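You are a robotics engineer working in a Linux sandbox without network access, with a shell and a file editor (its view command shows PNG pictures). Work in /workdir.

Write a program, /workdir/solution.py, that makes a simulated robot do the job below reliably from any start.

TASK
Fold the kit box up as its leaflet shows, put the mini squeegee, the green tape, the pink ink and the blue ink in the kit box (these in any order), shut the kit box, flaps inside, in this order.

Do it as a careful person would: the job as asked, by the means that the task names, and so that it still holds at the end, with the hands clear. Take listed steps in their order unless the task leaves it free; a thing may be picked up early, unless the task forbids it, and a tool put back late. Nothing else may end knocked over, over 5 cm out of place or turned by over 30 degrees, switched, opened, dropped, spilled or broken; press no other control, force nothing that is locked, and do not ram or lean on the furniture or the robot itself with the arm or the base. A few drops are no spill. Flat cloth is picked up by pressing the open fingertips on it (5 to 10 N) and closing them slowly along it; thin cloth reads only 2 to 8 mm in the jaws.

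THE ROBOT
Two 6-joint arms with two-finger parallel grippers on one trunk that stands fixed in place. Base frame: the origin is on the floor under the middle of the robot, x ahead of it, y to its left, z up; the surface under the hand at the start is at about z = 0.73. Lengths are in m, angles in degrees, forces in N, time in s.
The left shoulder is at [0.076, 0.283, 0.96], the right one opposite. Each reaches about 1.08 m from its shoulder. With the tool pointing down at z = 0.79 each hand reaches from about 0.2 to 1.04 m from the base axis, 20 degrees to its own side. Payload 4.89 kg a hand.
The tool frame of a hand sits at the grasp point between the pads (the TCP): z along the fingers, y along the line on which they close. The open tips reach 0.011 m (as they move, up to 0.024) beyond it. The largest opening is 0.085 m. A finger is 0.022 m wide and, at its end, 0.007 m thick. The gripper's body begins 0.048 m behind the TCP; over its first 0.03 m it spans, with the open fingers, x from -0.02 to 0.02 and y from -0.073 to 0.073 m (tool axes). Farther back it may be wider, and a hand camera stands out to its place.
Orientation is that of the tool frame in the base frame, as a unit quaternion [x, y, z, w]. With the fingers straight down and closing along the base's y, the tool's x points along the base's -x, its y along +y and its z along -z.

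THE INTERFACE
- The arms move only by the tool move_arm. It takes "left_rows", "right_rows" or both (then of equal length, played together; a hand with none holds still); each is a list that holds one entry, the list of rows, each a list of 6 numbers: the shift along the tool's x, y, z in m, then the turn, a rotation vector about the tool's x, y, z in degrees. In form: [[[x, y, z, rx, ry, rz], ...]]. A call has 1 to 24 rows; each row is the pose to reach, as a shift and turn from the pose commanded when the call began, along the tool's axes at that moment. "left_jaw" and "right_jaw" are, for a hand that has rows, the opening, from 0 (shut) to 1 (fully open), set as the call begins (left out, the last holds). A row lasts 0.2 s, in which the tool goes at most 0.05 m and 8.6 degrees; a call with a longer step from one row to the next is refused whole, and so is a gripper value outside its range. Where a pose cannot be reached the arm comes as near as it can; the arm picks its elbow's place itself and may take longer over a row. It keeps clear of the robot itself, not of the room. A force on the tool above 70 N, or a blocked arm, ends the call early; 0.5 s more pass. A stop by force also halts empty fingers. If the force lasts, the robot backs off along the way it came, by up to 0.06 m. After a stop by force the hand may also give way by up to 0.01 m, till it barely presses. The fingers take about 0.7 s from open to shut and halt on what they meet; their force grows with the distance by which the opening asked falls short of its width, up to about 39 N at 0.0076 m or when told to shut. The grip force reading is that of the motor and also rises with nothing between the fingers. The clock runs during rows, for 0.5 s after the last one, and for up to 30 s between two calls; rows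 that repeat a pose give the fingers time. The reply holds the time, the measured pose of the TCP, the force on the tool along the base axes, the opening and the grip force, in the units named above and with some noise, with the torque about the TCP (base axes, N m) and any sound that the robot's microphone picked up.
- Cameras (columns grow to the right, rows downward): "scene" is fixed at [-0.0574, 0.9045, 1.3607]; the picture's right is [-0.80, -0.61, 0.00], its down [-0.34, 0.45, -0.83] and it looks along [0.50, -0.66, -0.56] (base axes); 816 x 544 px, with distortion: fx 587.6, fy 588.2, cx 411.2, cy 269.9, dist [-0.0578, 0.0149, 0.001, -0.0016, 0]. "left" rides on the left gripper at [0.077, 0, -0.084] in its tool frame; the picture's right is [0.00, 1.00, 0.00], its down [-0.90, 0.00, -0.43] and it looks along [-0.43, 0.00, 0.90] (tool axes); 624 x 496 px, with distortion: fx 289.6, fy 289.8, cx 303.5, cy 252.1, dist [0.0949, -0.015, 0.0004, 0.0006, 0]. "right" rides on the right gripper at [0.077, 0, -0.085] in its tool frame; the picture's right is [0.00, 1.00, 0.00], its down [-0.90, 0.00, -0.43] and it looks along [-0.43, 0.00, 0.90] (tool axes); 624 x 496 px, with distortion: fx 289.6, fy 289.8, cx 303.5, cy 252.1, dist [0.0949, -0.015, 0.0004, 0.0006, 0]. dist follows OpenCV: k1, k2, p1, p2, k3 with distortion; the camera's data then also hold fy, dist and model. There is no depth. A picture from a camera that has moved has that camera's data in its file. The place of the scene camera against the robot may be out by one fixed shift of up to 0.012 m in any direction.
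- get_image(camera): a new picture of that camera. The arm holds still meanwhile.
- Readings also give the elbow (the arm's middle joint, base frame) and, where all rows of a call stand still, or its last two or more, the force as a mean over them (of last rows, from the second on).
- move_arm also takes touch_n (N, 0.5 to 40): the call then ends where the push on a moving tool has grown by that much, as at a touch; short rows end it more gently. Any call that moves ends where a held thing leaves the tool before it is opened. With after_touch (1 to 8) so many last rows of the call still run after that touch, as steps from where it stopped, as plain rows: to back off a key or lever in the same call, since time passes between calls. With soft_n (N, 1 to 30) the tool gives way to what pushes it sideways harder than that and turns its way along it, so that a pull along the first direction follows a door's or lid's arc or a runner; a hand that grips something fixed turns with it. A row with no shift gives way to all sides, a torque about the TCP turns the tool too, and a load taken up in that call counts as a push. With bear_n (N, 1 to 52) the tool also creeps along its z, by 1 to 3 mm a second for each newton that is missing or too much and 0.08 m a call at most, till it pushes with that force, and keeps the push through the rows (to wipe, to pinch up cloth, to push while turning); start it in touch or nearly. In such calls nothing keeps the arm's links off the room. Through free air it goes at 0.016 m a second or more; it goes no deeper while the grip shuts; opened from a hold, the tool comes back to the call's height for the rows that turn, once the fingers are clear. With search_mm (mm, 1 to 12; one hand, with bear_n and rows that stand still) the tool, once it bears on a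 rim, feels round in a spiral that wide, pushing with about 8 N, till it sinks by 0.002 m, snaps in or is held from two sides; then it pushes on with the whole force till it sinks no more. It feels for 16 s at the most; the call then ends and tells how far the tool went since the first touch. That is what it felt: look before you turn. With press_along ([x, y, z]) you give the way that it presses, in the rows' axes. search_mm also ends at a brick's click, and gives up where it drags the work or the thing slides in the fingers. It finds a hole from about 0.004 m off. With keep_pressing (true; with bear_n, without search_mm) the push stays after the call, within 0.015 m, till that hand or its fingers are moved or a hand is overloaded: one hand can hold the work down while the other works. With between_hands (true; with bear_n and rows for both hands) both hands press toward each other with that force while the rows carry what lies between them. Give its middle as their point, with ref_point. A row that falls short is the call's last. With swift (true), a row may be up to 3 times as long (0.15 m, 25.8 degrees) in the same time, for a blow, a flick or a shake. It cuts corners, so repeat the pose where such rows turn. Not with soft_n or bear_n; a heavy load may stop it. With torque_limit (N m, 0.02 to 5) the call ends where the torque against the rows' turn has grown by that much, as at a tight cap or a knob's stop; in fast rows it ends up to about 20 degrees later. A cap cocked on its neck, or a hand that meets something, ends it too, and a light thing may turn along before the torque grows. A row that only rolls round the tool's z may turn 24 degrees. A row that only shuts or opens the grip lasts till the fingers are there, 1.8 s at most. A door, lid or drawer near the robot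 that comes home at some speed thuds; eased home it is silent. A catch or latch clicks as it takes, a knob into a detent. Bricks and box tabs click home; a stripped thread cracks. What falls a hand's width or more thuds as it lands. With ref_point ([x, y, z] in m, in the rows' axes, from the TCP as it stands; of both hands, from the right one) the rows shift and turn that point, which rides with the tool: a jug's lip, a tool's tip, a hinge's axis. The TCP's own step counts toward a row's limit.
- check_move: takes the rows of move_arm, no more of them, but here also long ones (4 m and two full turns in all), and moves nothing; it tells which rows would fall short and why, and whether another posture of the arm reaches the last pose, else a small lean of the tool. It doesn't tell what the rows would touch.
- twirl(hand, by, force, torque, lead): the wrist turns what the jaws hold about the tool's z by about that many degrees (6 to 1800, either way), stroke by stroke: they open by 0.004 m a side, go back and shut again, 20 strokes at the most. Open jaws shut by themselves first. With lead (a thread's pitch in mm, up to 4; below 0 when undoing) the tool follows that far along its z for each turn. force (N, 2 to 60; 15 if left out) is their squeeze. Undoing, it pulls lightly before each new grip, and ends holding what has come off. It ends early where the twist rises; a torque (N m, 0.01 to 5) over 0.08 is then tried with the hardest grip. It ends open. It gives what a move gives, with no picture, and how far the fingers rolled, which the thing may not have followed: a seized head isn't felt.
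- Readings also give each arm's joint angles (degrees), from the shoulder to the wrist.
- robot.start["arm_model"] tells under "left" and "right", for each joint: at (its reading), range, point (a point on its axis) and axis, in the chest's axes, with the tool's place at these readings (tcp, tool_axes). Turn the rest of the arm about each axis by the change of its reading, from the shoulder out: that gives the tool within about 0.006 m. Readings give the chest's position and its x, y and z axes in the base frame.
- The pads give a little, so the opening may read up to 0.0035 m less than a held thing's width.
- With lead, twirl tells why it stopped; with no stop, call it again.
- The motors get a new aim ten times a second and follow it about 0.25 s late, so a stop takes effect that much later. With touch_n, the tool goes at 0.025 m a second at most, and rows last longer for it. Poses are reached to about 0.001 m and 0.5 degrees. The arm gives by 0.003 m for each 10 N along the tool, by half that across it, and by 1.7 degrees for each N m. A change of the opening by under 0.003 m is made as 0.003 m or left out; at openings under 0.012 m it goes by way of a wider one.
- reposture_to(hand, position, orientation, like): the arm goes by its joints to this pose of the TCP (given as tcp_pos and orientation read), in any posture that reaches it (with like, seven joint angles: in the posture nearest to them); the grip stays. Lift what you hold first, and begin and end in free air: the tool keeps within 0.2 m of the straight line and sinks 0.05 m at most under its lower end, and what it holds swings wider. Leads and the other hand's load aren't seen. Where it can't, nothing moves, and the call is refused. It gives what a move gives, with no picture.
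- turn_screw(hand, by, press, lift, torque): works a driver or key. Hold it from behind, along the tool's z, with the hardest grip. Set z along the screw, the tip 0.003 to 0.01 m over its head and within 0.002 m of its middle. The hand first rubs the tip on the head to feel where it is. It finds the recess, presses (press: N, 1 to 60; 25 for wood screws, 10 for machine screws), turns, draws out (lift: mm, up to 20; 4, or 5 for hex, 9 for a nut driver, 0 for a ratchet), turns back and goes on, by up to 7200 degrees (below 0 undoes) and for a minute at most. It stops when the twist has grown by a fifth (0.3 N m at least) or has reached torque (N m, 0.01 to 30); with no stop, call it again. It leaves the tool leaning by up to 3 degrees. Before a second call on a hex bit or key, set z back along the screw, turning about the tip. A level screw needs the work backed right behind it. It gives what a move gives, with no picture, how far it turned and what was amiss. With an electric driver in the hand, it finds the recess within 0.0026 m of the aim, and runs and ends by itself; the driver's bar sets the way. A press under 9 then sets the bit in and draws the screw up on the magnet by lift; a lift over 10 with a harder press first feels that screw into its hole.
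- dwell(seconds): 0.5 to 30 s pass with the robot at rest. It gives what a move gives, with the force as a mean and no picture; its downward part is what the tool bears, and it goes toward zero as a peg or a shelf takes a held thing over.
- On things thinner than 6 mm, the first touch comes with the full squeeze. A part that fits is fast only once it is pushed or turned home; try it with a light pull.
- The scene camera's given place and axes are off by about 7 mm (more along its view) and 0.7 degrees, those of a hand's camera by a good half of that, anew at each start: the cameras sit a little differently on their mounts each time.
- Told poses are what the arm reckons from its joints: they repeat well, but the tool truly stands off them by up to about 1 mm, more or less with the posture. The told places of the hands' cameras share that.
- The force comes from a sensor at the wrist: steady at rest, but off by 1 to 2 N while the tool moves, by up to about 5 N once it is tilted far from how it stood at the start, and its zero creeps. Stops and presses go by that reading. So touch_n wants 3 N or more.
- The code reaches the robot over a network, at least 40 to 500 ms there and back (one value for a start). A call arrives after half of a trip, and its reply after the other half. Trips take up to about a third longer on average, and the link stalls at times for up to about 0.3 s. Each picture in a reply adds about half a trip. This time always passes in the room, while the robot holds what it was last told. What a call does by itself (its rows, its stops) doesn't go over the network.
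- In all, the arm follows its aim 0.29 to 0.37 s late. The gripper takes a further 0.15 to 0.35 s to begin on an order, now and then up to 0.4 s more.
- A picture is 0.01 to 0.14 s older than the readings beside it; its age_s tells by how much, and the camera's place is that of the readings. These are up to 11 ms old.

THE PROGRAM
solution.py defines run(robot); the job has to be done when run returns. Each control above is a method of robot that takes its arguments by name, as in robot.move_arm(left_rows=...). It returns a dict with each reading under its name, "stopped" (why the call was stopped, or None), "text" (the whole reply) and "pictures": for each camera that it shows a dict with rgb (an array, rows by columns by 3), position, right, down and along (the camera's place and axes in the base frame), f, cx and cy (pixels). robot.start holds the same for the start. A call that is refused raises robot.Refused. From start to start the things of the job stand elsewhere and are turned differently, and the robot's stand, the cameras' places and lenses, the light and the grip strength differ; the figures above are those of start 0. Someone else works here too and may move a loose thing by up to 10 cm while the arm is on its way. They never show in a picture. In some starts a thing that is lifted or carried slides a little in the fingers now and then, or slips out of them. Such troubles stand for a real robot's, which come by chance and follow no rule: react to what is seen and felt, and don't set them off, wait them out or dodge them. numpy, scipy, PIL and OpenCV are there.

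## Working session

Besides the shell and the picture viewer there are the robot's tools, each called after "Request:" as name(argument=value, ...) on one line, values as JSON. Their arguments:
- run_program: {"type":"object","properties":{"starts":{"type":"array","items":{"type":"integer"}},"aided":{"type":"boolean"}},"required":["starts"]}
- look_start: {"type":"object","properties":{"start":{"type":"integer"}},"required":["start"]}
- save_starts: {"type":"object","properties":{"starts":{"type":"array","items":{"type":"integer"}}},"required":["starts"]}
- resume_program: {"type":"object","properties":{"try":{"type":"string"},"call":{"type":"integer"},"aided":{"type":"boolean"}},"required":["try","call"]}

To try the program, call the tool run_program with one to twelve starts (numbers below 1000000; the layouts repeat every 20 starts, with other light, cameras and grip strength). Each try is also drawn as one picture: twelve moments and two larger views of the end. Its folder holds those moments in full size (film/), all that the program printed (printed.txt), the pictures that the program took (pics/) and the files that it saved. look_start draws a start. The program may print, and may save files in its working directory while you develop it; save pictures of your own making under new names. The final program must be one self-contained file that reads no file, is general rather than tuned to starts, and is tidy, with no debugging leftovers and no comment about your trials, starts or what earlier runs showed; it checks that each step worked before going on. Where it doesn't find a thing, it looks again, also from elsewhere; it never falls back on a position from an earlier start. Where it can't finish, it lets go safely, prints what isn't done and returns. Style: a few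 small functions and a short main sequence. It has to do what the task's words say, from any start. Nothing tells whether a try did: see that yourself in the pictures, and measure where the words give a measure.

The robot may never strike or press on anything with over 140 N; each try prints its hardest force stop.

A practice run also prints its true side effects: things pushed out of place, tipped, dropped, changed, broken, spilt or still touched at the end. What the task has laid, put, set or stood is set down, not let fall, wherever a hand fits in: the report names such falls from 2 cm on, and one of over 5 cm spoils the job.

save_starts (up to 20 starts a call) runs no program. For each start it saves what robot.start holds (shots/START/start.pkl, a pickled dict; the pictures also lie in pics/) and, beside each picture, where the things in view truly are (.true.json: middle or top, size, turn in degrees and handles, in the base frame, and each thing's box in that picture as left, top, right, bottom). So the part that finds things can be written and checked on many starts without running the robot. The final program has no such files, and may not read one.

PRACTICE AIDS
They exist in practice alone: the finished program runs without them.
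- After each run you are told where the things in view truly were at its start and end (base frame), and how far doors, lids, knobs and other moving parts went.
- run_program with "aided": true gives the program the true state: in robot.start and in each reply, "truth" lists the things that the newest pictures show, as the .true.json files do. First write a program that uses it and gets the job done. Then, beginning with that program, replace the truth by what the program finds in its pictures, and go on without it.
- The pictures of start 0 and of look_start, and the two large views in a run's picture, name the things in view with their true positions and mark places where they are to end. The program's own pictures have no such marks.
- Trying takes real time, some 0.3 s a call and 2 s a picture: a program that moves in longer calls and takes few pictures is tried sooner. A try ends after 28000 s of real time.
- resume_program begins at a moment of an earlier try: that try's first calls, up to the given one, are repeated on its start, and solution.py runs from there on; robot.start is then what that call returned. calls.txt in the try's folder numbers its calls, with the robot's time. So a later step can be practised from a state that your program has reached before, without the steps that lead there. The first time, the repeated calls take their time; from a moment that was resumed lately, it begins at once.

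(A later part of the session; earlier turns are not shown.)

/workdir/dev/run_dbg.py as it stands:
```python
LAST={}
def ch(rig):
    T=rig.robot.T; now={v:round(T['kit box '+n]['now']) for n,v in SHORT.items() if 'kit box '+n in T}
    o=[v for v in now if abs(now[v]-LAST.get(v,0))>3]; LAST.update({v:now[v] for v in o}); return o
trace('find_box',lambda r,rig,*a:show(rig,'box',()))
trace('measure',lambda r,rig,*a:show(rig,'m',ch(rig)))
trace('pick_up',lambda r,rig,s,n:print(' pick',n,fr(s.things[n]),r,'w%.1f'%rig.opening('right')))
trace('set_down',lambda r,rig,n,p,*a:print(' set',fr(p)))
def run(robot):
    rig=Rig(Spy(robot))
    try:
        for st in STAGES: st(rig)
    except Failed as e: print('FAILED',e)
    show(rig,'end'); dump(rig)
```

```bash
cd /workdir/dev; cat src/d_fold.py
```

```text
# ---------------------------------------------------------------- folding

def hold_down(rig, hand, box, y, lean):
    """Pin the card to the table with both fingertips, the wrist leaning out of the way."""
    axes, spot = tool(90, 0, lean), (HALF * np.sign(lean), 0, 22)
    rig.travel(hand, [box.pose((0, y, 110), axes, spot)], opening=42)
    rig.move(hand, [box.pose((0, y, 9), axes, spot)])
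    rig.press(hand, 45)
    if abs(box.to_local(rig.spot(hand, spot))[2] - CARD) > 5:
        raise Failed('the card is not where it was to be held')


def edge_finger(box, crease, outward, axes):
    """Poses of the finger's leading edge, by distance out from a crease and by height."""
    crease, outward = vec(*crease, 0), vec(*outward, 0)
    spot = (-HALF * np.sign(axes[:, 0] @ outward), 0, TIP)
    lean = np.degrees(np.arcsin(abs(axes[2, 1])))
    corner = 3 * sin(lean) + 4 * (1 - cos(lean))
    return lambda out, up: box.pose(crease + out * outward + (up + corner) * UP, axes, spot)


def pry_up(rig, hand, at, width, push, dip=0.):
    """Push on the edge of a flat panel and carry it upward by friction. Returns the table's level.

    An arm that pushes toward the trunk gives way upward; the dip makes up for that.
    """
    rig.travel(hand, [at(width + 5, 90)], opening=0)
    low = rig.feel_table(hand, at(width + 5, 0)) + .3
    rig.move(hand, [at(width + 5, low)] * 2 + [at(width, low), at(width - push, low - dip)], step=3)
    rig.move(hand, [at(width * cos(a) - push, low - dip + (width - 3) * sin(a)) for a in range(0, 45, 4)])
    return low


def fold_panel(rig, hand, at, width, angle, push=9., dip=0.):
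    """Pry a flat panel up, take it lower down and hold it at an angle until the crease has set."""
    low = pry_up(rig, hand, at, width, push, dip) + 1.5
    rig.move(hand, [at(width + 5, 30), at(width + 5, 8), at(width + 5, low)])
    reach = .79 * width
    rig.move(hand, [at((width - 5) * cos(a) - 2, max(low, width * sin(a) - 10)) for a in range(10, 61, 5)])
    arc = [at(reach * cos(a) + 1.5 * sin(a), 1.5 + reach * sin(a) - 1.5 * cos(a))
           for a in (40, 55, *range(70, angle, 10), angle)]
    rig.move(hand, arc[2:])
    rig.wait(5)
    rig.move(hand, arc[-2::-1] + [at(reach, 100)])


def fold_side(rig, box, side):
    axes = tool(180, 0, -20)
    rig.travel('right', [box.pose((100 * side, -130, 110), axes)])
    at = edge_finger(box, (SIDE_X * side, -5), (side, 0), axes)
    fold_panel(rig, 'right', at, 48.5, 150, dip=2.5 * (side > 0))
    rig.move('right', [box.pose((100 * side, -130, 110), axes)])


def fold_wing(rig, box, side):
    axes = tool(180, 0, -22)
    rig.travel('right', [box.pose((100 * side, 80, 100), axes)])
    at = edge_finger(box, (82 * side, 215), (side, 0), axes)
    fold_panel(rig, 'right', at, 40, 165, dip=2.5 * (side > 0))
    rig.move('right', [box.pose((100 * side, 80, 100), axes)])


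def fold_flap(rig, box):
    """The flap is only bent square: left springy, it is what keeps the lid shut."""
    fold_panel(rig, 'left', edge_finger(box, (0, 312.5), (0, 1), tool(90)), 40, 100, dip=.8)


def fold_ear(rig, box, side, end, wall_angle):
    """Sweep an ear round its upright crease, well past square."""
    normal, flat = vec(side * sin(wall_angle), 0, 0), vec(0, end, 0)
    crease = vec(side * (SIDE_X + 12 * cos(wall_angle)), end * 88.2, 0)

    def at(angle, height=12, clear=11.5):
        along = flat * cos(angle) - normal * sin(angle)
        outside = normal * cos(angle) + flat * sin(angle)
        return box.pose(crease + 38 * along + clear * outside + height * UP, tool(180, 0, -10))

    rig.travel('right', [at(0, 92, 30)], opening=0)
    rig.move('right', [at(0, 12, 30)] + [at(a) for a in (*range(0, 155, 15), 155)])
    rig.wait(4)
    rig.move('right', [at(145), at(135), at(135, 92)])


def crease_front(rig, box):
    """Crease the inner wall far over, then the front wall square."""
    at = edge_finger(box, (0, -143), (0, -1), tool(270))
    pry_up(rig, 'right', at, 50, 6)
    rig.move('right', [at(*p) for p in ((20, 38), (12, 38), (5, 36), (-5, 33), (-15, 29),
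                                        (-25, 23), (-32, 19))], step=6)
    rig.wait(4)
    rig.move('right', [at(0, 40), at(20, 70)])
    fold_panel(rig, 'right', edge_finger(box, (0, -END_Y), (0, -1), tool(270)), 56.4, 92, push=7)


def straddle(box, y, z, opening, lean=0.):
    """The right hand astride the front wall, by the place of its outer fingertip."""
    middle = (-30, y + opening / 2 * cos(lean), z + opening / 2 * sin(lean))
    return box.pose(middle, tool(180, 0, -lean), (0, 0, finger_reach(opening)))


def roll_front(rig, box):
    """One finger stands the front wall up while the other turns the inner wall over the ears."""
    rig.travel('right', [straddle(box, -200, 110, 85), straddle(box, -170, 80, 85, 40)], opening=85)
    rig.move('right', [straddle(box, -140, 38, 85, 40)])
    rig.move('right', [straddle(box, -93, 42, 85, 40)], step=8)
    for opening in (74, 63, 52, 42, 32):
        rig.move('right', [straddle(box, -93, 42, opening, 40)], opening)
    for z, lean in ((42, 25), (40, 10), (36, 0), (28, 0), (20, 0), (12, 0)):
        rig.move('right', [straddle(box, -93, z, 32, lean)], step=4, turn=4)
    for opening in (24, 18, 13, 9):
        rig.move('right', [straddle(box, -93, 12, opening)] * 2, opening)
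    rig.grip('right', 0)


def seat_tabs(rig, box):
    """While the right hand squeezes the roll, the left pushes its tabs down into their slots."""
    axes = tool(90, 22, 0)
    rig.rise('left', 110)
    rig.travel('left', [box.pose((62, 0, 100), axes), box.pose((62, -86, 70), axes)], opening=0)
    for z in range(52, 24, -3):
        rig.move('left', [box.pose((62, -86, z), axes)] * 2, step=4)
        if rig.force('left')[2] > 53:
            break
    for opening in (11, 0):
        rig.grip('right', opening)
    rig.move('left', [box.pose((62, -86, 75), axes), box.pose((62, 40, 120), axes)])


# ---------------------------------------------------------------- the lid

def rim_pose(box, lean, z=RIM):
    """The right fingertip on top of the front wall, overhanging its inner face."""
    return box.pose((0, -END_Y, z), tool(270, 0, -lean), (5.5, 0, TIP))


def hold_rim(rig, box):
    rig.travel('right', [rim_pose(box, 35, 110)], opening=0)
    rig.move('right', [rim_pose(box, 35, RIM + 5)])
    rig.press('right', 25)


def rock_on_rim(rig, box, lean):
    spot, axes = vec(5.5, 0, TIP), rim_pose(box, lean)[1]
    position, now = rig.aim['right']
    rig.press('right', 25, [(position + (now - axes) @ spot, axes)], turn=4)


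def lid_finger(box, y, z, lean=0.):
    return box.pose((0, y, z), tool(90, 0, lean), (-HALF, 0, TIP))


def behind_lid(box, angles):
    """The left finger under the far edge of the lid, as lid and back wall rise together."""
    return [box.pose((0, END_Y + 222 * cos(a), 222 * sin(a)), tool(90, 0, np.clip(55 - a, 0, 35)),
                     (-HALF, 0, TIP - 25)) for a in angles]


def get_behind_lid(rig, box, angle):
    position, axes = behind_lid(box, [angle])[0]
    position = position + box.axes @ (0, 45, 0)
    rig.travel('left', [(vec(*position[:2], TABLE_Z + 260), tool(90)), (position, axes)], opening=0)


def on_lid(box, angle, reach=120.):
    """The left finger on the outside of the lid; angle is 90 upright and 180 shut."""
    return lid_finger(box, END_Y + reach * cos(angle) + 1.5 * sin(angle),
                      49.4 + reach * sin(angle) - 1.5 * cos(angle), np.clip((angle - 110) / 2, 0, 20))


def lift_lid(rig, box):
    """Take the far wing and lift the lid off the table, so that a finger gets behind it."""
    def at(angle, above=0.):
        along, across, up = (vec(0, cos(angle + a), sin(angle + a)) for a in (0, 90, 65))
        return box.pose(vec(82, END_Y, 1.5) + 151 * along + 12 * across + above * up, tool(90, 0, 25 - angle))

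    hold_rim(rig, box)
    rig.travel('left', [at(0, 80)], opening=42)
    rig.move('left', [at(0)])
    rig.grip('left', 0)
    rig.move('left', [at(a) for a in range(5, 56, 5)])
    rig.wait(3)
    rig.move('left', [at(a) for a in (45, 35, 28)])
    rig.grip('left', 42)
    rig.move('left', [at(28, 80), lid_finger(box, 300, 240), lid_finger(box, 360, 220)])


def raise_back_wall(rig, box):
    hold_rim(rig, box)
    get_behind_lid(rig, box, 12)
    rig.move('left', behind_lid(box, (12, 16, 20, 25, 30, 35, 40, 50, 60, 70, 80, 90, 96)), step=25)
    rig.wait(4)
    rig.move('left', behind_lid(box, (80, 70, 60, 50, 40, 30)) + [lid_finger(box, 350, 120)])


def shut_lid(rig, box):
    """The left finger brings the lid down; the right one holds the box and steers the flap in."""
    def ease_down(*angles):
        if rig.move('left', [on_lid(box, a) for a in angles], step=4, touch_n=35):
            rig.move('left', [on_lid(box, a) for a in (160, 140, 120, 100)], step=15)
            raise Failed('the lid is caught on something')

    hold_rim(rig, box)
    get_behind_lid(rig, box, 20)
    rig.move('left', behind_lid(box, (20, 30, 40, 50, 60, 70, 80, 90, 96)))
    rig.move('left', [on_lid(box, 105, 149), on_lid(box, 112, 135)]
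             + [on_lid(box, a) for a in (120, 130, 140, 150, 155)], step=15)
    rock_on_rim(rig, box, 22)
    rock_on_rim(rig, box, 12)
    ease_down(160, 164, 168, 171)
    rock_on_rim(rig, box, 30)
    ease_down(175, 178)
    rig.wait(3)
    rig.rise('left', 150)
```

```bash
cd /workdir/dev; cat src/b_see.py src/c_find.py
```

```text
# ---------------------------------------------------------------- pictures

CELL = 2.                       # size of a cell in a map of the table
MAP_X, MAP_Y = np.meshgrid(np.arange(150., 810., CELL), np.arange(-520., 740., CELL), indexing='ij')


def map_cells(points):
    """Columns and rows in the map, of points in the base frame."""
    return (np.asarray(points)[..., 1::-1] - (MAP_Y[0, 0], MAP_X[0, 0])) / CELL


def draw(shapes, margin=0.):
    """A map of polygons in the base frame, grown by a margin."""
    mask = np.zeros(MAP_X.shape, np.uint8)
    for shape in shapes:
        cv2.fillPoly(mask, [np.int32(map_cells(shape) * 16)], 1, shift=4)
    return room(mask) <= margin


def room(mask):
    """How far each cell of a map is from the mask."""
    return CELL * cv2.distanceTransform(np.uint8(mask == 0), cv2.DIST_L2, 5)


def read_map(values, points):
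    columns, rows = np.int32(np.round(map_cells(points))).T
    return values[np.clip(rows, 0, values.shape[0] - 1), np.clip(columns, 0, values.shape[1] - 1)]


class Picture:
    """A picture of a hand camera. A mount is a shift and a turn of the camera, in its own axes."""

    def __init__(self, data, mount, white):
        self.position = 1000 * vec(*data['position'])
        self.axes = np.array([data['right'], data['down'], data['along']], float)
        self.focal, self.centre = vec(data['f'], data['fy']), vec(data['cx'], data['cy'])
        self.lens, self.mount = data['dist'], mount
        self.rgb = np.asarray(data['rgb'], np.float32) / np.float32(white)

    def eye(self):
        return self.position + self.mount[:3] @ self.axes

    def project(self, points):
        seen = (points - self.eye()) @ self.axes.T @ turned(self.mount[3:], 1.)
        depth = np.maximum(seen[..., 2], 1.)
        x, y = np.clip(seen[..., 0] / depth, -2, 2), np.clip(seen[..., 1] / depth, -2, 2)
        k1, k2, p1, p2, k3 = self.lens
        rr = x * x + y * y
        spread = np.minimum(rr, 2.5)
        gain = 1 + spread * (k1 + spread * (k2 + spread * k3))
        return self.centre + self.focal * np.stack([x * gain + 2 * p1 * x * y + p2 * (rr + 2 * x * x),
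                                                    y * gain + 2 * p2 * x * y + p1 * (rr + 2 * y * y)], -1)

    def at(self, points):
        """The colours in front of a grid of points; black outside the picture."""
        return cv2.remap(self.rgb, np.float32(self.project(points)), None, cv2.INTER_LINEAR)

    def from_above(self, height=0.):
        """A map of the colours, true to scale at that height over the table."""
        return self.at(np.stack([MAP_X, MAP_Y, np.full_like(MAP_X, TABLE_Z + height)], -1))


def tint(rgb):
    """How much browner than the table a colour is: about 0.18 for card."""
    return (rgb[..., 0] - rgb[..., 2]) / (rgb[..., 0] + rgb[..., 2] + .05)


def brown(rgb):
    """Red less blue: about 0.35 for card in the light, and near 0 for the table, floor or hand."""
    return rgb[..., 0] - rgb[..., 2]


def table_colour(data):
    """The colour of the table in a picture that shows much of it."""
    rgb = np.float32(data['rgb'][:300]).reshape(-1, 3)
    rgb = rgb[rgb.max(1) > .6 * np.median(rgb.max(1))]
    tints = tint(rgb)
    return np.median(rgb[np.abs(tints - np.percentile(tints, 25)) < .03], 0)


def look(rig, hand, poses):
    """Take a picture, with the jaws open, at the end of this path."""
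    rig.travel(hand, poses, opening=85)
    data = rig.robot.get_image(camera=hand)['pictures'][hand]
    if hand not in rig.white:
        rig.white[hand] = table_colour(data)
    return Picture(data, rig.mount[hand], rig.white[hand])


# ---------------------------------------------------------------- finding the box

def mirrored(half):
    half = np.array([(x, y, 0) for x, y in half], float)
    return np.vstack([half, half[::-1] * (-1, 1, 1)])


BLANK = mirrored(((81, -194), (84, -148.5), (123, -148.5), (133, -128), (135, -88), (135, 88),
                  (133, 123.5), (123, 143.5), (84, 146), (104, 157), (116, 172), (122, 190),
                  (122, 291), (82, 306), (77, 312.5), (66, 352.8)))
TRAY = mirrored(((89, -93), (89, 90)))
# Straight stretches of the outline on the side x > 0: start, end and height.
FRONT_EDGES = (((0, -193), (26, -193), CARD), ((32, -195.8), (62, -195.8), CARD),
               ((81.2, -189), (83.7, -153), CARD))
SIDE_EDGES = (((93, -148.6), (119, -148.6), CARD), ((133, -124), (133, -94), CARD),
              ((134.8, -84), (134.8, 84), CARD), ((133, 94), (133, 120), CARD))
LID_EDGES = (((122, 195), (122, 287), CARD), ((118, 292.5), (87, 304.5), CARD),
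             ((75.8, 317), (67.2, 348.5), CARD), ((62, 352.8), (0, 352.8), CARD))
BLANK_EDGES = FRONT_EDGES + SIDE_EDGES + LID_EDGES
WALL_EDGES = (((0, -93.4), (78, -93.4), 50.5), ((88, -80), (88, 80), 50))


def match_shape(pictures, shape, height):
    """Where a shape best fits the card in the pictures, or None."""
    maps = [picture.from_above(height)[::2, ::2] for picture in pictures]
    card = np.clip(sum(np.clip((tint(rgb) - .1) * 20, -1, 1) * (rgb.max(-1) > .4) for rgb in maps), -1, 1)
    half = int(np.abs(shape).max() / (2 * CELL)) + 15
    card = cv2.copyMakeBorder(np.float32(card), *[half] * 4, cv2.BORDER_CONSTANT)
    best, found = .5, None
    for yaw in range(-44, 45, 2):
        corners = (shape @ turned(UP, yaw).T)[:, 1::-1] / (2 * CELL) + half
        inside = cv2.fillPoly(np.zeros((2 * half + 1,) * 2, np.float32), [np.int32(corners * 16)], 1, shift=4)
        template = 2 * inside - cv2.dilate(inside, np.ones((11, 11)))
        scores = cv2.matchTemplate(card, template, cv2.TM_CCORR) / np.abs(template).sum()
        peak = np.unravel_index(scores.argmax(), scores.shape)
        if scores[peak] > best:
            best, found = scores[peak], Frame(MAP_X[::2, ::2][peak], MAP_Y[::2, ::2][peak], yaw)
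    return found


def edge_points(edges, spacing=6.):
    """Points on top of the edges and of their mirror images, and the way out of the card there."""
    points, normals = [], []
    for start, end, height in edges:
        along = vec(*end) - start
        length = np.linalg.norm(along)
        for point in np.linspace(start, end, int(length / spacing) + 1):
            for side in (1, -1):
                points.append((side * point[0], point[1], height))
                normals.append((side * along[1] / length, -along[0] / length, 0))
    return np.array(points), np.array(normals)


def find_edges(picture, box, points, normals, search):
    """Where the card ends near each point. Returns the points found, their normals and pixels."""
    facing = ((box.to_local(picture.eye()) - points) * normals).sum(1) > 0
    points = np.where(facing[:, None], points * (1, 1, .06), points)
    offsets = np.arange(-search - 6, search + 4.01, .25)
    lines = points[:, None] + offsets[:, None] * normals[:, None]
    colours = np.mean([picture.at(box.to_base(lines + aside * np.cross(UP, normals)[:, None]))
                       for aside in range(-3, 4)], 0)
    profile = brown(colours)
    inner, outer = profile[:, :12].mean(1), profile[:, -6:].mean(1)
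    card = profile > (outer + np.where(points[:, 2] > CARD, .3, .5) * (inner - outer))[:, None]
    ends = offsets[-1] + .125 - .25 * card[:, ::-1].argmax(1)
    good = ((inner > .12) & (outer < .4 * inner) & (outer > -.1) & (np.abs(ends) < search + 1)
            & (colours[:, -6:].max(-1).min(1) > .3))
    pixels = picture.project(box.to_base(points + ends[:, None] * normals))
    return points[good], normals[good], pixels[good]


def misfit(picture, box, points, normals, pixels):
    """By how many pixels each edge lies beside the place where it should be."""
    here = picture.project(box.to_base(points))
    along = picture.project(box.to_base(points + np.cross(UP, normals))) - here
    return ((pixels - here) * along[:, ::-1] * (-1, 1)).sum(1) / (np.linalg.norm(along, axis=1) + 1e-9)


def fit_edges(pictures, box, edges, calibrate=False):
    """The box, fitted to these edges, or None. Can fit the mount of the camera as well."""
    points, normals = edge_points(edges)
    mount, splay = pictures[0].mount, 0.

    def residuals(values):
        if calibrate:
            mount[:] = values[4:]
        errors = [misfit(picture, Frame(*values[:3]), p + values[3] * n * (1, 0, 0) * (p[:, 2:] > CARD), n, pixels)
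                  for picture, (p, n, pixels) in zip(pictures, found)]
        return np.concatenate(errors + [values[3:] / (4, 4, 4, 4, .5, .5, .5)[:len(values) - 3]])

    for search in (12, 6, 4, 4):
        found = [find_edges(picture, box, points, normals, search) for picture in pictures]
        if (np.abs(np.vstack([edge[1] for edge in found])[:, :2]) > .8).sum(0).min() < 4:
            return None
        start = np.r_[box.origin[:2], box.yaw, splay, mount if calibrate else []]
        values = least_squares(residuals, start, loss='soft_l1', f_scale=.4).x
        box, splay = Frame(*values[:3]), values[3]
    return box if np.median(np.abs(residuals(values))) < 1 else None


def shows_card(picture, box, start, end):
    """Whether card is seen along this line of the box frame."""
    colours = picture.at(box.to_base(np.linspace(start, end, 20))[None])[0]
    return np.mean((tint(colours) > .11) & (brown(colours) > .12)) > .25


# ---------------------------------------------------------------- finding the things

# Hue and least saturation of the coloured part, its size, its height and the depth of its side;
# then the size of the whole thing, the height of the fingertips on it and its place in the box.
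Thing = namedtuple('Thing', 'hue saturation patch height side size grip place')
THINGS = {
    'green tape': Thing(140, .2, (52, 52), 19, 10, (52, 52), 5, (-24, 48)),
    'pink ink': Thing(330, .2, (50, 50), 28, 10, (50, 50), 16, (40, 48)),
    'mini squeegee': Thing(22, .57, (80, 18), 12, 0, (80, 50), 4, (24, -24)),
    'blue ink': Thing(222, .25, (50, 50), 28, 10, (50, 50), 16, (-40, -25)),
}


def is_round(thing):
    return thing.size[0] == thing.size[1]


def paled_by_glare(thing):
    return thing._replace(saturation=.8 * thing.saturation)


def footprint(thing, frame, height=0.):
    length, width = thing.size
    if is_round(thing):
        return frame.to_base([(width / 2 * cos(a), width / 2 * sin(a), height) for a in range(0, 360, 20)])
    return frame.to_base(mirrored(((length / 2, -width / 2), (length / 2, width / 2))) + height * UP)


def find_thing(picture, thing):
    """Where the thing lies, by the patch of its colour that has the right size, or None."""
    rgb = picture.from_above(thing.height)
    hue, saturation, value = cv2.split(cv2.cvtColor(rgb, cv2.COLOR_RGB2HSV))
    mask = ((np.abs((hue - thing.hue + 180) % 360 - 180) < 22) & (saturation > thing.saturation)
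            & (saturation * value > .2))
    mask = cv2.morphologyEx(np.uint8(mask), cv2.MORPH_CLOSE if is_round(thing) else cv2.MORPH_OPEN, np.ones((3, 3)))
    best, found = 12., None
    for contour in cv2.findContours(mask, cv2.RETR_EXTERNAL, cv2.CHAIN_APPROX_NONE)[0]:
        corners = cv2.boxPoints(cv2.minAreaRect(contour))[:, ::-1] * CELL + (MAP_X[0, 0], MAP_Y[0, 0])
        across, along = sorted(np.diff(corners[:3], axis=0), key=np.linalg.norm)
        error = np.abs(np.linalg.norm([along, across], axis=1) + CELL - thing.patch).max()
        if error < best:
            eye, middle = picture.eye(), corners.mean(0)
            middle += (middle - eye[:2]) * thing.side / 2 / (eye[2] - TABLE_Z)
            best, found = error, Frame(*middle, np.degrees(np.arctan2(along[1], along[0])))
    return found if found is None or is_round(thing) else with_handle(picture, thing, found)


def with_handle(picture, thing, blade):
    """The whole squeegee, from its blade: the wooden handle lies on one side of it."""
    def wood(side):
        points = [[(x, side * y, 18) for x in range(-35, 36, 5)] for y in range(13, 40, 3)]
        return np.minimum(brown(picture.at(blade.to_base(points))), .4).mean()

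    shift = max((1, -1), key=wood) * (thing.size[1] - thing.patch[1]) / 2
    return Frame(*blade.to_base((0, shift, 0))[:2], blade.yaw)


def open_table(picture, known, box):
    """Map of the plain table round the box, counting the known things in with it."""
    rgb = cv2.blur(picture.from_above(), (2, 2))
    light = rgb.mean(-1)
    rough = cv2.morphologyEx(light, cv2.MORPH_GRADIENT, np.ones((3, 3)))
    plain = known | (np.ptp(rgb, axis=-1) < .15 * light) & (light > .5) & (rough < .13 * light)
    _, labels, stats, _ = cv2.connectedComponentsWithStats(np.uint8(~plain))
    specks = stats[:, [cv2.CC_STAT_WIDTH, cv2.CC_STAT_HEIGHT]].max(1) * CELL < 22
    labels = cv2.connectedComponents(np.uint8(room(~plain & ~specks[labels]) > 9))[1]
    return room(labels == read_map(labels, box.origin)) <= 9


class Survey:
    """What lies where on the table."""

    def __init__(self, pictures, box):
        self.things, known = {}, [box.to_base(BLANK)]
        for name, thing in THINGS.items():
            seen = [(picture, frame) for picture in pictures if (frame := find_thing(picture, thing))]
            if seen:
                self.things[name] = min(seen, key=lambda s: np.linalg.norm(s[0].eye() - s[1].origin))[1]
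                known.append(footprint(thing, self.things[name]))
        self.clutter = ~np.any([open_table(picture, draw(known, 14), box) for picture in pictures], 0)
        self.tall = (room(room(~self.clutter) > 45) < 50) & (MAP_X > 500)
        self.clutter |= draw([box.to_base(TRAY)], 16) & ~draw([box.to_base(TRAY * .92)])

    def obstacles(self, but):
        return self.clutter | draw([footprint(THINGS[name], frame) for name, frame in self.things.items() if name != but])
```

```bash
cd /workdir/dev; cat src/e_move.py src/f_main.py; cat src/dev_aided.py src/run_dbg.py res.py
```

```text
# ---------------------------------------------------------------- looking round

SURVEY_VIEWS = [TABLE.pose(eye, tool(180), CAMERA) for eye in ((320, -170, 545), (330, 200, 500))]
CLOSE_VIEWS = [TABLE.pose(eye, tool(heading), CAMERA) for eye, heading in
               (((375, 275, 325), 135), ((400, 45, 385), 270), ((435, 120, 355), 330))]
OTHER_VIEWS = [TABLE.pose(eye, tool(225), CAMERA) for eye in ((480, -200, 450), (400, 50, 450))]


def stand_aside(rig):
    """Both hands up, and the left one out of the right camera's way."""
    for hand in HANDS:
        rig.rise(hand, 280)
    rig.travel('left', [TABLE.pose((500, 520, 310), tool(180))])


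def look_round(rig, views):
    return [look(rig, 'right', [view]) for view in views]


def find_box(rig, shape, edges, pictures, calibrate=False):
    """Find the box anew in these pictures, or else in more of them."""
    for views in ([], OTHER_VIEWS, SURVEY_VIEWS):
        pictures = pictures * (views is not SURVEY_VIEWS) + look_round(rig, views)
        rough = match_shape(pictures, shape, edges[0][2])
        box = rough and fit_edges(pictures, rough, edges, calibrate)
        if box:
            rig.box = box
            return
    raise Failed('the kit box is not to be seen')


def survey_table(rig, pictures):
    """A survey from these pictures, and from more of them while a thing is missing."""
    for views in ([], OTHER_VIEWS[:1], OTHER_VIEWS[1:], CLOSE_VIEWS[1:2]):
        pictures = pictures + look_round(rig, views)
        survey = Survey(pictures, rig.box)
        if len(survey.things) == len(THINGS):
            break
    return survey


def is_inside(box, frame):
    return np.abs(box.to_local(frame.origin)[:2]).max() < SIDE_X


# ---------------------------------------------------------------- moving the things

def grasp(thing, frame, height=0.):
    """The right hand on a thing whose underside is at that height; the camera is toward its x."""
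    return frame.pose((0, 0, thing.grip + height), tool(0), (0, 0, finger_reach(thing.size[1])))


def grasps(survey, name, frame):
    """Ways to have the hand on a thing there, each with a score for its room; the best first."""
    thing = THINGS[name]
    low, tall = room(survey.obstacles(name)), room(survey.tall)
    fingers = [(x, side * (thing.size[1] / 2 + y), 0) for side in (1, -1) for x in (-HALF, 0, HALF) for y in (8, 15)]
    body = mirrored(((0, -73), (20, -73), (20, 73), (0, 73))).tolist() + [(-55, -35, 0), (-55, 35, 0), (100, 0, 0)]
    headings = range(135, 316, 15) if is_round(thing) else [h for h in frame.yaw % 180 + vec(0, 180) if 95 < h < 340]
    ways = [Frame(*frame.origin[:2], heading) for heading in headings]
    return sorted(((min(read_map(low, way.to_base(fingers)).min(), 12) / 12
                    + min(read_map(tall, way.to_base(body)).min(), 30) / 15
                    - abs(way.yaw - 240) / 1000, way) for way in ways), key=lambda way: -way[0])


def in_reach(rig, name, ways):
    for _, way in ways:
        if rig.reaches('right', [grasp(THINGS[name], way, height) for height in (170, 60, 0)]):
            return way
    return None


def on_near_side(pose):
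    """The same pose drawn back from the far side of the table, where tall things stand."""
    return np.minimum(pose[0], (480, np.inf, np.inf)), pose[1]


def pick_up(rig, survey, name):
    """Look at the thing from close by and take it. Returns whether it is in the hand."""
    thing, frame = THINGS[name], survey.things[name]
    for _ in range(4):
        way = in_reach(rig, name, grasps(survey, name, frame))
        if way is None:
            raise Failed(f'the {name} is out of reach')
        above = grasp(thing, way, 170)
        picture = look(rig, 'right', [on_near_side(above), above])
        frame = find_thing(picture, thing) or find_thing(picture, paled_by_glare(thing))
        if frame is None:
            return False
        twist = 0 if is_round(thing) else (frame.yaw - way.yaw + 90) % 180 - 90
        if frame.near(way, 12) and abs(twist) < 12:
            break
    else:
        return False
    way, width = Frame(*frame.origin[:2], way.yaw + twist), thing.size[1]
    floor, clear = (CARD, RIM + 12) if is_inside(rig.box, way) else (0, 36)
    rig.move('right', [grasp(thing, way, clear - thing.grip)], opening=width + 16)
    if not rig.move('right', [grasp(thing, way, floor)], step=8, touch_n=6):
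        rig.grip('right', width - 9)
        rig.laden = abs(rig.opening('right') - width) < 5
        if rig.laden:
            return True
        rig.grip('right', width + 16)
    rig.rise('right', 110)
    return False


def set_down(rig, name, place, floor, height):
    """Carry the thing over at that height and lower it until it stands on the floor there."""
    thing = THINGS[name]
    position, axes = rig.aim['right']
    lifted, above = (vec(*position[:2], grasp(thing, place, height)[0][2]), axes), grasp(thing, place, height)
    path = [lifted, on_near_side(lifted), on_near_side(above), above]
    if not rig.move('right', path, step=30, laden=True):
        rig.move('right', [grasp(thing, place, floor - 2)], step=8, touch_n=5, laden=True)
    rig.grip('right', thing.size[1] + 7)
    rig.laden = False
    rig.rise('right', 130)
    rig.move('right', [on_near_side(rig.aim['right'])])


def free_place(rig, survey, name, zone):
    """The nearest spot outside the zone where there is room for the thing and the hand."""
    thing, (x, y, _) = THINGS[name], survey.things[name].origin
    need = 55 if is_round(thing) else 62
    score = (np.minimum(room(survey.obstacles(name)), need) + np.minimum(room(survey.tall), 90) / 3
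             - np.hypot(MAP_X - x, MAP_Y - y) / 25)
    radius = 30 if is_round(thing) else 50
    score[(room(zone) < radius) | (room(survey.obstacles(name)) < radius + 4) | (MAP_Y < -380)] = -np.inf
    while np.isfinite(score.max()):
        peak = np.unravel_index(score.argmax(), score.shape)
        ways = grasps(survey, name, Frame(MAP_X[peak], MAP_Y[peak], 90))
        place = in_reach(rig, name, ways[:2])
        if place:
            return place
        score[np.hypot(MAP_X - MAP_X[peak], MAP_Y - MAP_Y[peak]) < 25] = -np.inf
    raise Failed(f'there is no room to put the {name} aside')


# ---------------------------------------------------------------- making room

NOOK = mirrored(((110, -182), (110, -140)))     # room for a finger at the front of the blank


def work_zone(box, goal, shapes):
    """Where these shapes pass as the box slides to the goal, and where the hands will work."""
    stages = [box.toward(goal, share) for share in np.linspace(0, 1, 15)]
    return (draw([stage.to_base(shape) for stage in stages for shape in shapes], 10)
            | draw([LID_SPOT.to_base(mirrored(((175, -130), (175, 500))))]))


def cage(hand, box, slack, height):
    """The left jaws round a corner of the flap, the right finger in the opposite nook."""
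    out = vec(cos(53), sin(53), 0)
    if hand == 'right':
        return box.pose(vec(-91, -159.6, height) - slack * out, tool(270, 10))
    return box.pose(vec(66, 352.8, height) + (slack - 8) * out, tool(233), (0, 0, finger_reach(50)))


def slide_blank(rig, goal):
    """Take the blank lightly between both hands and slide it over the table."""
    box, low = rig.box, {}

    def move(*stages, **options):
        return rig.move_both({hand: [cage(hand, frame, slack, low[hand]) for frame, slack in stages]
                              for hand in HANDS}, **options)

    for hand, opening in (('right', 0), ('left', 50)):
        rig.travel(hand, [cage(hand, box, 9, 290), cage(hand, box, 9, 60)], opening)
        low[hand] = rig.feel_table(hand, cage(hand, box, 9, 0)) + .8
    path = [(box.toward(goal, share), -1) for share in np.linspace(0, 1, 11)]
    beside_the_card = max(low.values()) < CARD + .3
    if beside_the_card and not move((box, 9), (box, 9), (box, -1), step=3, touch_n=25):
        if not move(*path, step=12, turn=2, touch_n=25):
            move((goal, 8), step=4)
    stand_aside(rig)


def slide_tray(rig, goal):
    """Take the box by its front wall and pull it over the table."""
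    box = rig.box
    rig.travel('right', [straddle(box, -102, 110, 28), straddle(box, -102, 60, 28)], opening=28)
    rig.move('right', [straddle(box, -102, 32, 28)], step=8, touch_n=8)
    rig.grip('right', 0)
    if 3 < rig.opening('right') < 13:
        rig.move('right', [straddle(goal, -102, 32, 28)], step=15, turn=3)
    rig.grip('right', 24)
    stand_aside(rig)


def make_room(rig, goal, folded):
    """Put aside what is in the way, and slide the box to where both hands can work on it."""
    shape, edges, slide = (TRAY, WALL_EDGES, slide_tray) if folded else (BLANK, BLANK_EDGES, slide_blank)
    stand_aside(rig)
    for _ in range(16):
        pictures = look_round(rig, SURVEY_VIEWS)
        find_box(rig, shape, edges, pictures)
        survey = survey_table(rig, pictures)
        zone = work_zone(rig.box, goal, [shape] if folded else [shape, NOOK])
        in_way = [name for name, frame in survey.things.items()
                  if (draw([footprint(THINGS[name], frame)]) & zone).any()
                  and not (folded and is_inside(rig.box, frame))]
        if in_way:
            name = max(in_way, key=lambda name: grasps(survey, name, survey.things[name])[0][0])
            place = free_place(rig, survey, name, zone)
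            if pick_up(rig, survey, name):
                set_down(rig, name, place, 0, 38)
        elif rig.box.near(goal, 15, 3):
            return
        else:
            slide(rig, goal)
    raise Failed('no room could be made for the box')


# ---------------------------------------------------------------- the stages of the job

TRAY_VIEW = ((0, -90, 330), tool(270), WALL_EDGES)


def measure(rig, eye, axes, edges, needed=True):
    """Look at the box from this place over it, and fit it anew. Returns the picture."""
    picture = look(rig, 'right', [rig.box.pose(eye, axes, CAMERA)])
    box = fit_edges([picture], rig.box, edges)
    if box is None and needed:
        raise Failed('the box is not where it was')
    rig.box = box or rig.box
    return picture


def work_through(rig, picture, look_again, steps):
    """Each step has a line where card is seen until the step has worked."""
    for what, start, end, step in steps:
        tries = 0
        while shows_card(picture, rig.box, start, end):
            if tries == 3:
                raise Failed(f'the {what} would not fold')
            step()
            picture, tries = look_again(), tries + 1


def view_in_place(rig, spot, folded, view):
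    """Take a view that measures the box; if the box has strayed, find it and bring it back."""
    try:
        picture = view()
        if rig.box.near(spot, 30, 6):
            return picture
    except Failed:
        pass
    make_room(rig, spot, folded)
    return view()


def view_tray(rig):
    return view_in_place(rig, LID_SPOT, True, lambda: measure(rig, *TRAY_VIEW))


def lay_out(rig):
    stand_aside(rig)
    find_box(rig, BLANK, BLANK_EDGES, look_round(rig, SURVEY_VIEWS + CLOSE_VIEWS), calibrate=True)
    make_room(rig, FRONT_SPOT, folded=False)


def lock_front(rig):
    rig.clicks = 0
    roll_front(rig, rig.box)
    for _ in range(3):
        seat_tabs(rig, rig.box)
        if rig.clicks >= 2:
            break
    rig.grip('right', 30)
    rig.rise('right', 110)
    rig.travel('right', [rig.box.pose((0, -160, 200), tool(180))])
    hold_down(rig, 'left', rig.box, 10, 30)


def fold_front(rig):
    def look_again(needed=False):
        return measure(rig, (0, -110, 400), tool(180, 13, -12), FRONT_EDGES + LID_EDGES, needed)

    def hold_and_look():
        rig.travel('right', [rig.box.pose((0, -160, 300), tool(180))])
        hold_down(rig, 'left', rig.box, 10, 30)
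        return look_again(needed=True)

    work_through(rig, view_in_place(rig, FRONT_SPOT, False, hold_and_look), look_again, [
        *[('side wall', (121 * s, -70, CARD), (121 * s, 40, CARD), lambda s=s: fold_side(rig, rig.box, s)) for s in (1, -1)],
        *[('front ear', (98 * s, -112, 0), (98 * s, -135, 0), lambda s=s: fold_ear(rig, rig.box, s, -1, 82)) for s in (-1, 1)],
        ('inner wall', (-60, -137, CARD), (60, -137, CARD), lambda: crease_front(rig, rig.box)),
        ('front wall', (-60, -101, 0), (60, -101, 0), lambda: lock_front(rig))])


def fold_back(rig):
    def look_again(needed=False):
        return measure(rig, (0, 50, 400), tool(180, 13, -12), WALL_EDGES, needed)

    make_room(rig, LID_SPOT, folded=True)
    rig.travel('right', [rig.box.pose((0, 0, 300), tool(180))])
    hold_down(rig, 'left', rig.box, 235, 30)
    work_through(rig, look_again(needed=True), look_again, [
        *[('back ear', (96 * s, 115, 0), (96 * s, 138, 0), lambda s=s: fold_ear(rig, rig.box, s, 1, 89)) for s in (-1, 1)],
        *[('wing', (109 * s, 200, CARD), (109 * s, 280, CARD), lambda s=s: fold_wing(rig, rig.box, s)) for s in (1, -1)]])
    rig.rise('left', 110)


def raise_lid(rig):
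    def look_again():
        rig.rise('right', 110)
        view_tray(rig)
        return look(rig, 'left', [lid_finger(rig.box, 360, 230), rig.box.pose((0, 400, 340), tool(90), CAMERA)])

    def flap():
        rig.travel('left', [lid_finger(rig.box, 360, 110)])
        hold_down(rig, 'right', rig.box, 170, -30)
        fold_flap(rig, rig.box)

    work_through(rig, look_again(), look_again, [
        ('flap', (-50, 346, CARD), (50, 346, CARD), flap),
        ('lid', (-50, 296, CARD), (50, 296, CARD), lambda: lift_lid(rig, rig.box)),
        ('back wall', (-50, 250, CARD), (50, 250, CARD), lambda: raise_back_wall(rig, rig.box))])


def place_in(box, name):
    return Frame(*box.to_base((*THINGS[name].place, 0))[:2], box.yaw + 270)


def is_packed(box, name, frame):
    """Whether the thing lies at its place, clear of where the wings and the flap go."""
    corners = box.to_local(footprint(THINGS[name], frame))
    return frame.near(place_in(box, name), 14) and np.abs(corners[:, :2]).max() < 80


def pack(rig):
    for _ in range(12):
        survey = survey_table(rig, [view_tray(rig)] + look_round(rig, SURVEY_VIEWS[:1]))
        left = [name for name, frame in survey.things.items() if not is_packed(rig.box, name, frame)]
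        if not left:
            break
        name = max(left, key=lambda name: is_inside(rig.box, survey.things[name]))
        if pick_up(rig, survey, name):
            set_down(rig, name, place_in(rig.box, name), CARD, 63)
    missing = left + [name for name in THINGS if name not in survey.things]
    if missing:
        raise Failed('not in the box: ' + ', '.join(missing))


CLEAR_OF_A_SHUT_BOX = (((94, -75, RIM + 1), (94, -30, RIM + 1)), ((-50, -99, RIM + 1), (50, -99, RIM + 1)),
                       ((-70, 135, 0), (0, 135, 0)))


def shut(rig):
    view_tray(rig)
    shut_lid(rig, rig.box)
    stand_aside(rig)
    measure(rig, *TRAY_VIEW, needed=False)
    picture = look(rig, 'right', [rig.box.pose((-110, 20, 220), tool(180, -18), CAMERA)])
    rig.rise('right', 280)
    if any(shows_card(picture, rig.box, *line) for line in CLEAR_OF_A_SHUT_BOX):
        raise Failed('the lid is not down')


STAGES = (('lay the box out', lay_out), ('fold the front', fold_front), ('fold the back', fold_back),
          ('raise the lid', raise_lid), ('put the things in', pack), ('shut the box', shut))


def let_go(rig):
    """Set down what is in the hand, loosen both grips and lift the hands clear."""
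    for hand in HANDS:
        try:
            position, axes = rig.aim[hand] = rig.pose(hand)
            if rig.laden and hand == 'right':
                rig.move(hand, [(vec(*position[:2], TABLE_Z + TIP), axes)], step=8, touch_n=5, laden=True)
                rig.laden = False
            rig.grip(hand, min(85, rig.opening(hand) + 14))
            rig.rise(hand, 200)
        except (Failed, rig.robot.Refused) as trouble:
            print(f'The {hand} hand could not get clear: {trouble}')


def attempt(rig, what, stage):
    for _ in range(3):
        try:
            stage(rig)
            return True
        except (Failed, rig.robot.Refused) as trouble:
            print(f'Could not {what}: {trouble}')
            let_go(rig)
    return False


def run(robot):
    rig = Rig(robot)
    for done, (what, stage) in enumerate(STAGES):
        if not attempt(rig, what, stage):
            print('Not done:', ', '.join(what for what, _ in STAGES[done:]))
            return
    print('The kit box is folded, packed and shut.')


# ================= dev overlay
np.set_printoptions(precision=1,suppress=True,linewidth=200)
SHORT={'left side':'LS','right side':'RS','left front ear':'LFE','right front ear':'RFE','left back ear':'LBE','right back ear':'RBE','front wall':'FW','wall top':'WT','inner wall':'IW','back wall':'BW','lid':'LID','left lid wing':'LW','right lid wing':'RW','lid flap':'FL'}
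class Spy:
    def __init__(s,robot): s.r=robot; s.start=robot.start; s.T={}; s.n=0; s.Refused=robot.Refused; s.note(robot.start); s.fmax=0; s.log=[]
    def note(s,r):
        for t in r.get('truth',[]): s.T[t['name']]=t
    def __getattr__(s,name):
        f=getattr(s.r,name)
        def call(**k):
            r=f(**k); s.n+=1; s.note(r)
            if name=='get_image': s.log.append((s.n,k['camera'],dict(s.T)))
            if name=='move_arm':
                s.fmax=max(s.fmax,*[np.linalg.norm(r[h+'_wrist_force']) for h in HANDS if h+'_rows' in k and 'bear_n' not in k],0)
                ex=[l[:200] for l in r['text'].split('\n') if not l.startswith(('time_s','left_','right_','chest','left joints','right joints','stops so far')) and 'changed by as much' not in l]
                ex=[l.replace('the force on the tool passed its limit at ','').split('(the readings')[0] for l in ex]
                if ex: log('   !',s.n,ex,loud=any('stopped' in l and 'touch' not in l and 'left the tool' not in l or 'thud' in l for l in ex))
            if name in('move_arm','dwell') and RIG:
                import sys; fr_=sys._getframe(1); nm=[]
                while fr_:
                    if fr_.f_code.co_name not in('play','move_both','move','g','<lambda>','travel'): nm.append(f"{fr_.f_code.co_name}")
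                    fr_=fr_.f_back
                rig=RIG[0]; old=rig.reading; rig.reading=r; b=rig.box or TABLE
                FULL.append(f"{s.n} {nm[0]} "+' '.join(f"{h[0].upper()}{'*'*(h+'_rows' in k)}{b.to_local(rig.spot(h))} F{rig.force(h).round().astype(int)} w{rig.opening(h):.0f}" for h in HANDS if h+'_rows' in k or np.linalg.norm(rig.force(h))>4).replace('[ ','[').replace('  ',' ').replace('  ',' ')+(' STOP '+r['stopped'][11:60] if r.get('stopped') else ''))
                rig.reading=old
            return r
        return call
VERBOSE=False; LOUD=False; LINES=[]; FULL=[]; RIG=[]
def log(*a,loud=False):
    LINES.append(' '.join(map(str,a)))
    FULL.append(LINES[-1])
    if loud or LOUD: print(LINES[-1])
def show(rig,tag,only=None,loud=False):
    T=rig.robot.T; k=T.get('kit box')
    an=' '.join(f"{v}{T['kit box '+n]['now']:.0f}" for n,v in SHORT.items() if 'kit box '+n in T and abs(T['kit box '+n]['now'])>1.5 and (only is None or v in only))
    b=rig.box
    log(f"#{rig.robot.n} {tag} F{rig.robot.fmax:.0f}",b and f"[{b.origin[0]:.0f},{b.origin[1]:.0f},{b.yaw:.1f}]",k and b and f"err({b.origin[0]-k['centre'][0]*1000:.1f},{b.origin[1]-k['centre'][1]*1000:.1f})",an,loud=loud); rig.robot.fmax=0
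def trace(name,fmt):
    f=globals()[name]
    def g(*a,**k):
        r=f(*a,**k); fmt(r,*a); return r
    globals()[name]=g
def fr(f): return f and f"({f.origin[0]:.0f},{f.origin[1]:.0f},{f.yaw:.0f})"
def dump(rig):
    import pickle; pickle.dump((rig.robot.log,rig.mount,rig.white),open('log.pkl','wb')); open('full.txt','w').write('\n'.join(FULL)+'\n'); open('log.txt','w').write('\n'.join(LINES)+'\n')
def peek(rig,hand,names,cam='scene'):
    rig.robot.get_image(camera=cam); T=rig.robot.T
    print('  ',rig.box.to_local(rig.spot(hand)),rig.force(hand),' '.join(f"{v}{T['kit box '+n]['now']:.0f}" for n,v in SHORT.items() if v in names and 'kit box '+n in T),np.array(T['kit box']['centre'][:2])*1000)
def watch(rig,hand,names,cam='scene'):
    f=rig.move
    def g(*a,**k):
        r=f(*a,**k); peek(rig,hand,names,cam); return r
    rig.move=g
LAST={}; OUT=[]
def ch(rig):
    T=rig.robot.T; now={v:round(T['kit box '+n]['now']) for n,v in SHORT.items() if 'kit box '+n in T}
    o=[v for v in now if abs(now[v]-LAST.get(v,0))>3]; LAST.update({v:now[v] for v in o}); return o
trace('find_box',lambda r,rig,*a:show(rig,'box',()))
trace('measure',lambda r,rig,*a:show(rig,'m',ch(rig)))
trace('pick_up',lambda r,rig,s,n:log(' pick',rig.robot.n,n,fr(s.things[n]),r,'w%.1f'%rig.opening('right'),loud=not r))
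trace('set_down',lambda r,rig,n,p,*a:log(' set',fr(p)))
trace('lock_front',lambda r,rig:log(' clicks',rig.clicks,loud=rig.clicks!=2))
def go(rig,first=0,last=9):
    for w,st in STAGES[first:last]:
        if not attempt(rig,w,st): break
def run(robot):
    rig=Rig(Spy(robot)); RIG.append(rig)
    try:
        go(rig)
    except Failed as e: print('FAILED',e)
    finally:
        show(rig,'end',loud=True); dump(rig)
"""res.py RUN CALL 'code'  -> builds a solution that resumes with that run's calibration"""
import sys,pickle,subprocess,numpy as np
run,call,code=sys.argv[1],int(sys.argv[2]),sys.argv[3]
log,mount,white=pickle.load(open(f'/workdir/runs/{run}/log.pkl','rb'))
k=[T for n,c,T in log if n<=call and 'kit box' in T]
k=k[-1]['kit box'] if k else dict(centre=(.395,.02),yaw=0)
s=open('/workdir/dev/src/run_dbg.py').read()
s=s.replace("        go(rig)\n",f"        rig.mount={{h:np.array(v) for h,v in { {h:v.tolist() for h,v in mount.items()} }.items()}}; rig.white={ {h:np.array(v).tolist() for h,v in white.items()} }; rig.box=Frame({k['centre'][0]*1000},{k['centre'][1]*1000},{k['yaw']}); rig.robot.n={call}\n"+''.join('        '+l+'\n' for l in code.split('\n')))
open('/tmp/run.py','w').write(s); subprocess.run(['/workdir/dev/build.sh','dev_aided.py','/tmp/run.py'])
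```

```bash
cd /workdir; ls runs | tail -20; ls runs/075*; cat runs/075*101*/printed.txt 2>/dev/null | head -30; cat dev/pry.py; cat dev/sub.py
```

```text
069_start35
069_start36
069_start37
069_start38
069_start39
070_start39
071_start36
072_start44
072_start46
072_start51
072_start52
072_start53
072_start59
073_start53
074_start53
075_start100
075_start101
075_start102
075_start103
075_start105
runs/075_start100:
calls.txt
film
film.png
pics
printed.txt
solution.py

runs/075_start101:
calls.txt
film
film.png
pics
printed.txt
solution.py

runs/075_start102:
calls.txt
film
film.png
pics
printed.txt
solution.py

runs/075_start103:
calls.txt
film
film.png
pics
printed.txt
solution.py

runs/075_start105:
calls.txt
film
film.png
pics
printed.txt
solution.py
Could not raise the lid: a hand was stopped: stopped in row 8 (left hand): the force on the tool passed its limit at 70 N (the readings are from after the stop); the commanded pose is now the measured one
The kit box is folded, packed and shut.
import re,sys
for run in sys.argv[1:]:
    L=open(f'/workdir/runs/{run}/full.txt').read().split('\n'); L=[l for l in L if re.match(r'\d+ ',l)]
    def g(l):
        m=re.search(r'([LR])\*\[([^\]]*)\] F\[([^\]]*)\]',l); return m.group(1),[float(x) for x in m.group(2).split()],[int(x) for x in m.group(3).split()]
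    print('==',run)
    for a,b,c in zip(L,L[1:],L[2:]):
        if 'feel_table' in a and 'pry_up' in b:
            A,B,C=g(a),g(b),g(c); print(a.split()[0],A[0],f'({A[1][0]:.0f},{A[1][1]:.0f}) feel z{A[1][2]} F{A[2]} | push z{B[1][2]} F{B[2]} | up F{C[2]}')
def sub(f,a,b):
    f='/workdir/dev/src/'+f
    s=open(f).read(); assert s.count(a)==1,(f,a,s.count(a)); open(f,'w').write(s.replace(a,b))
```

```bash
cd /workdir; grep -n "" runs/075_start101/calls.txt | sed -n '225,300p' | cut -c1-200; python3 dev/pry.py 072_start44 072_start46 072_start51 072_start52 072_start53 072_start59 | grep -E "==| L "
```

```text
225:225 456.2 s get_image
226:226 457.3 s move_arm
227:227 458.7 s move_arm
228:228 460.8 s move_arm
229:229 464.3 s move_arm
230:230 464.4 s get_image
231:231 466.9 s move_arm
232:232 467.0 s get_image
233:233 468.8 s move_arm
234:234 474.2 s move_arm
235:235 475.3 s move_arm
236:236 476.5 s move_arm
237:237 477.8 s move_arm
238:238 480.5 s move_arm
239:239 481.9 s move_arm
240:240 484.1 s move_arm
241:241 487.3 s move_arm
242:242 489.4 s move_arm
243:243 491.2 s move_arm
244:244 493.3 s move_arm
245:245 494.6 s move_arm
246:246 500.0 s move_arm
247:247 501.1 s move_arm
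248:248 501.1 s get_image
249:249 503.5 s move_arm
250:250 503.6 s get_image
251:251 505.3 s move_arm
252:252 510.8 s move_arm
253:253 511.8 s move_arm
254:254 513.1 s move_arm
255:255 514.3 s move_arm
256:256 517.0 s move_arm
257:257 518.5 s move_arm
258:258 520.7 s move_arm
259:259 523.2 s move_arm
260:260 526.2 s move_arm
261:261 527.5 s move_arm
262:262 530.4 s move_arm
263:263 531.9 s move_arm
264:264 537.4 s dwell
265:265 539.5 s move_arm
266:266 540.5 s move_arm
267:267 541.8 s move_arm
268:268 547.2 s move_arm
269:269 548.3 s move_arm
270:270 548.4 s get_image
271:271 550.5 s move_arm
272:272 550.6 s get_image
273:273 553.3 s move_arm
274:274 554.4 s move_arm
275:275 555.6 s move_arm
276:276 557.6 s move_arm
277:277 558.7 s move_arm
278:278 560.9 s move_arm
279:279 563.8 s move_arm
280:280 567.4 s dwell
281:281 569.1 s move_arm
282:282 571.0 s move_arm
283:283 573.2 s move_arm
284:284 574.7 s move_arm
285:285 576.7 s move_arm
286:286 576.8 s get_image
287:287 578.6 s move_arm
288:288 578.6 s get_image
289:289 580.8 s move_arm
290:290 581.8 s move_arm
291:291 583.1 s move_arm
292:292 585.3 s move_arm
293:293 589.8 s move_arm
294:294 594.4 s dwell
295:295 597.8 s move_arm
296:296 599.2 s move_arm
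297:297 601.3 s move_arm
298:298 601.4 s get_image
299:299 603.5 s move_arm
300:300 603.6 s get_image
== 072_start44
288 L (0,369) feel z0.5 F[-1, 0, 8] | push z1.5 F[0, 28, 0] | up F[-1, 17, 14]
== 072_start46
260 L (-0,369) feel z0.1 F[-1, 0, 10] | push z1.0 F[0, 24, 1] | up F[-2, 18, 13]
== 072_start51
270 L (-0,368) feel z0.3 F[1, -3, 8] | push z1.2 F[0, 28, 0] | up F[-1, 16, 13]
== 072_start52
285 L (-0,369) feel z0.1 F[0, 1, 5] | push z1.3 F[0, 28, 1] | up F[-2, 19, 16]
== 072_start53
282 L (-0,368) feel z0.1 F[-3, -3, 9] | push z1.0 F[-1, 28, 2] | up F[1, 5, 3]
== 072_start59
254 L (0,369) feel z0.3 F[-4, 2, 8] | push z1.2 F[0, 26, 0] | up F[-4, 18, 14]
```

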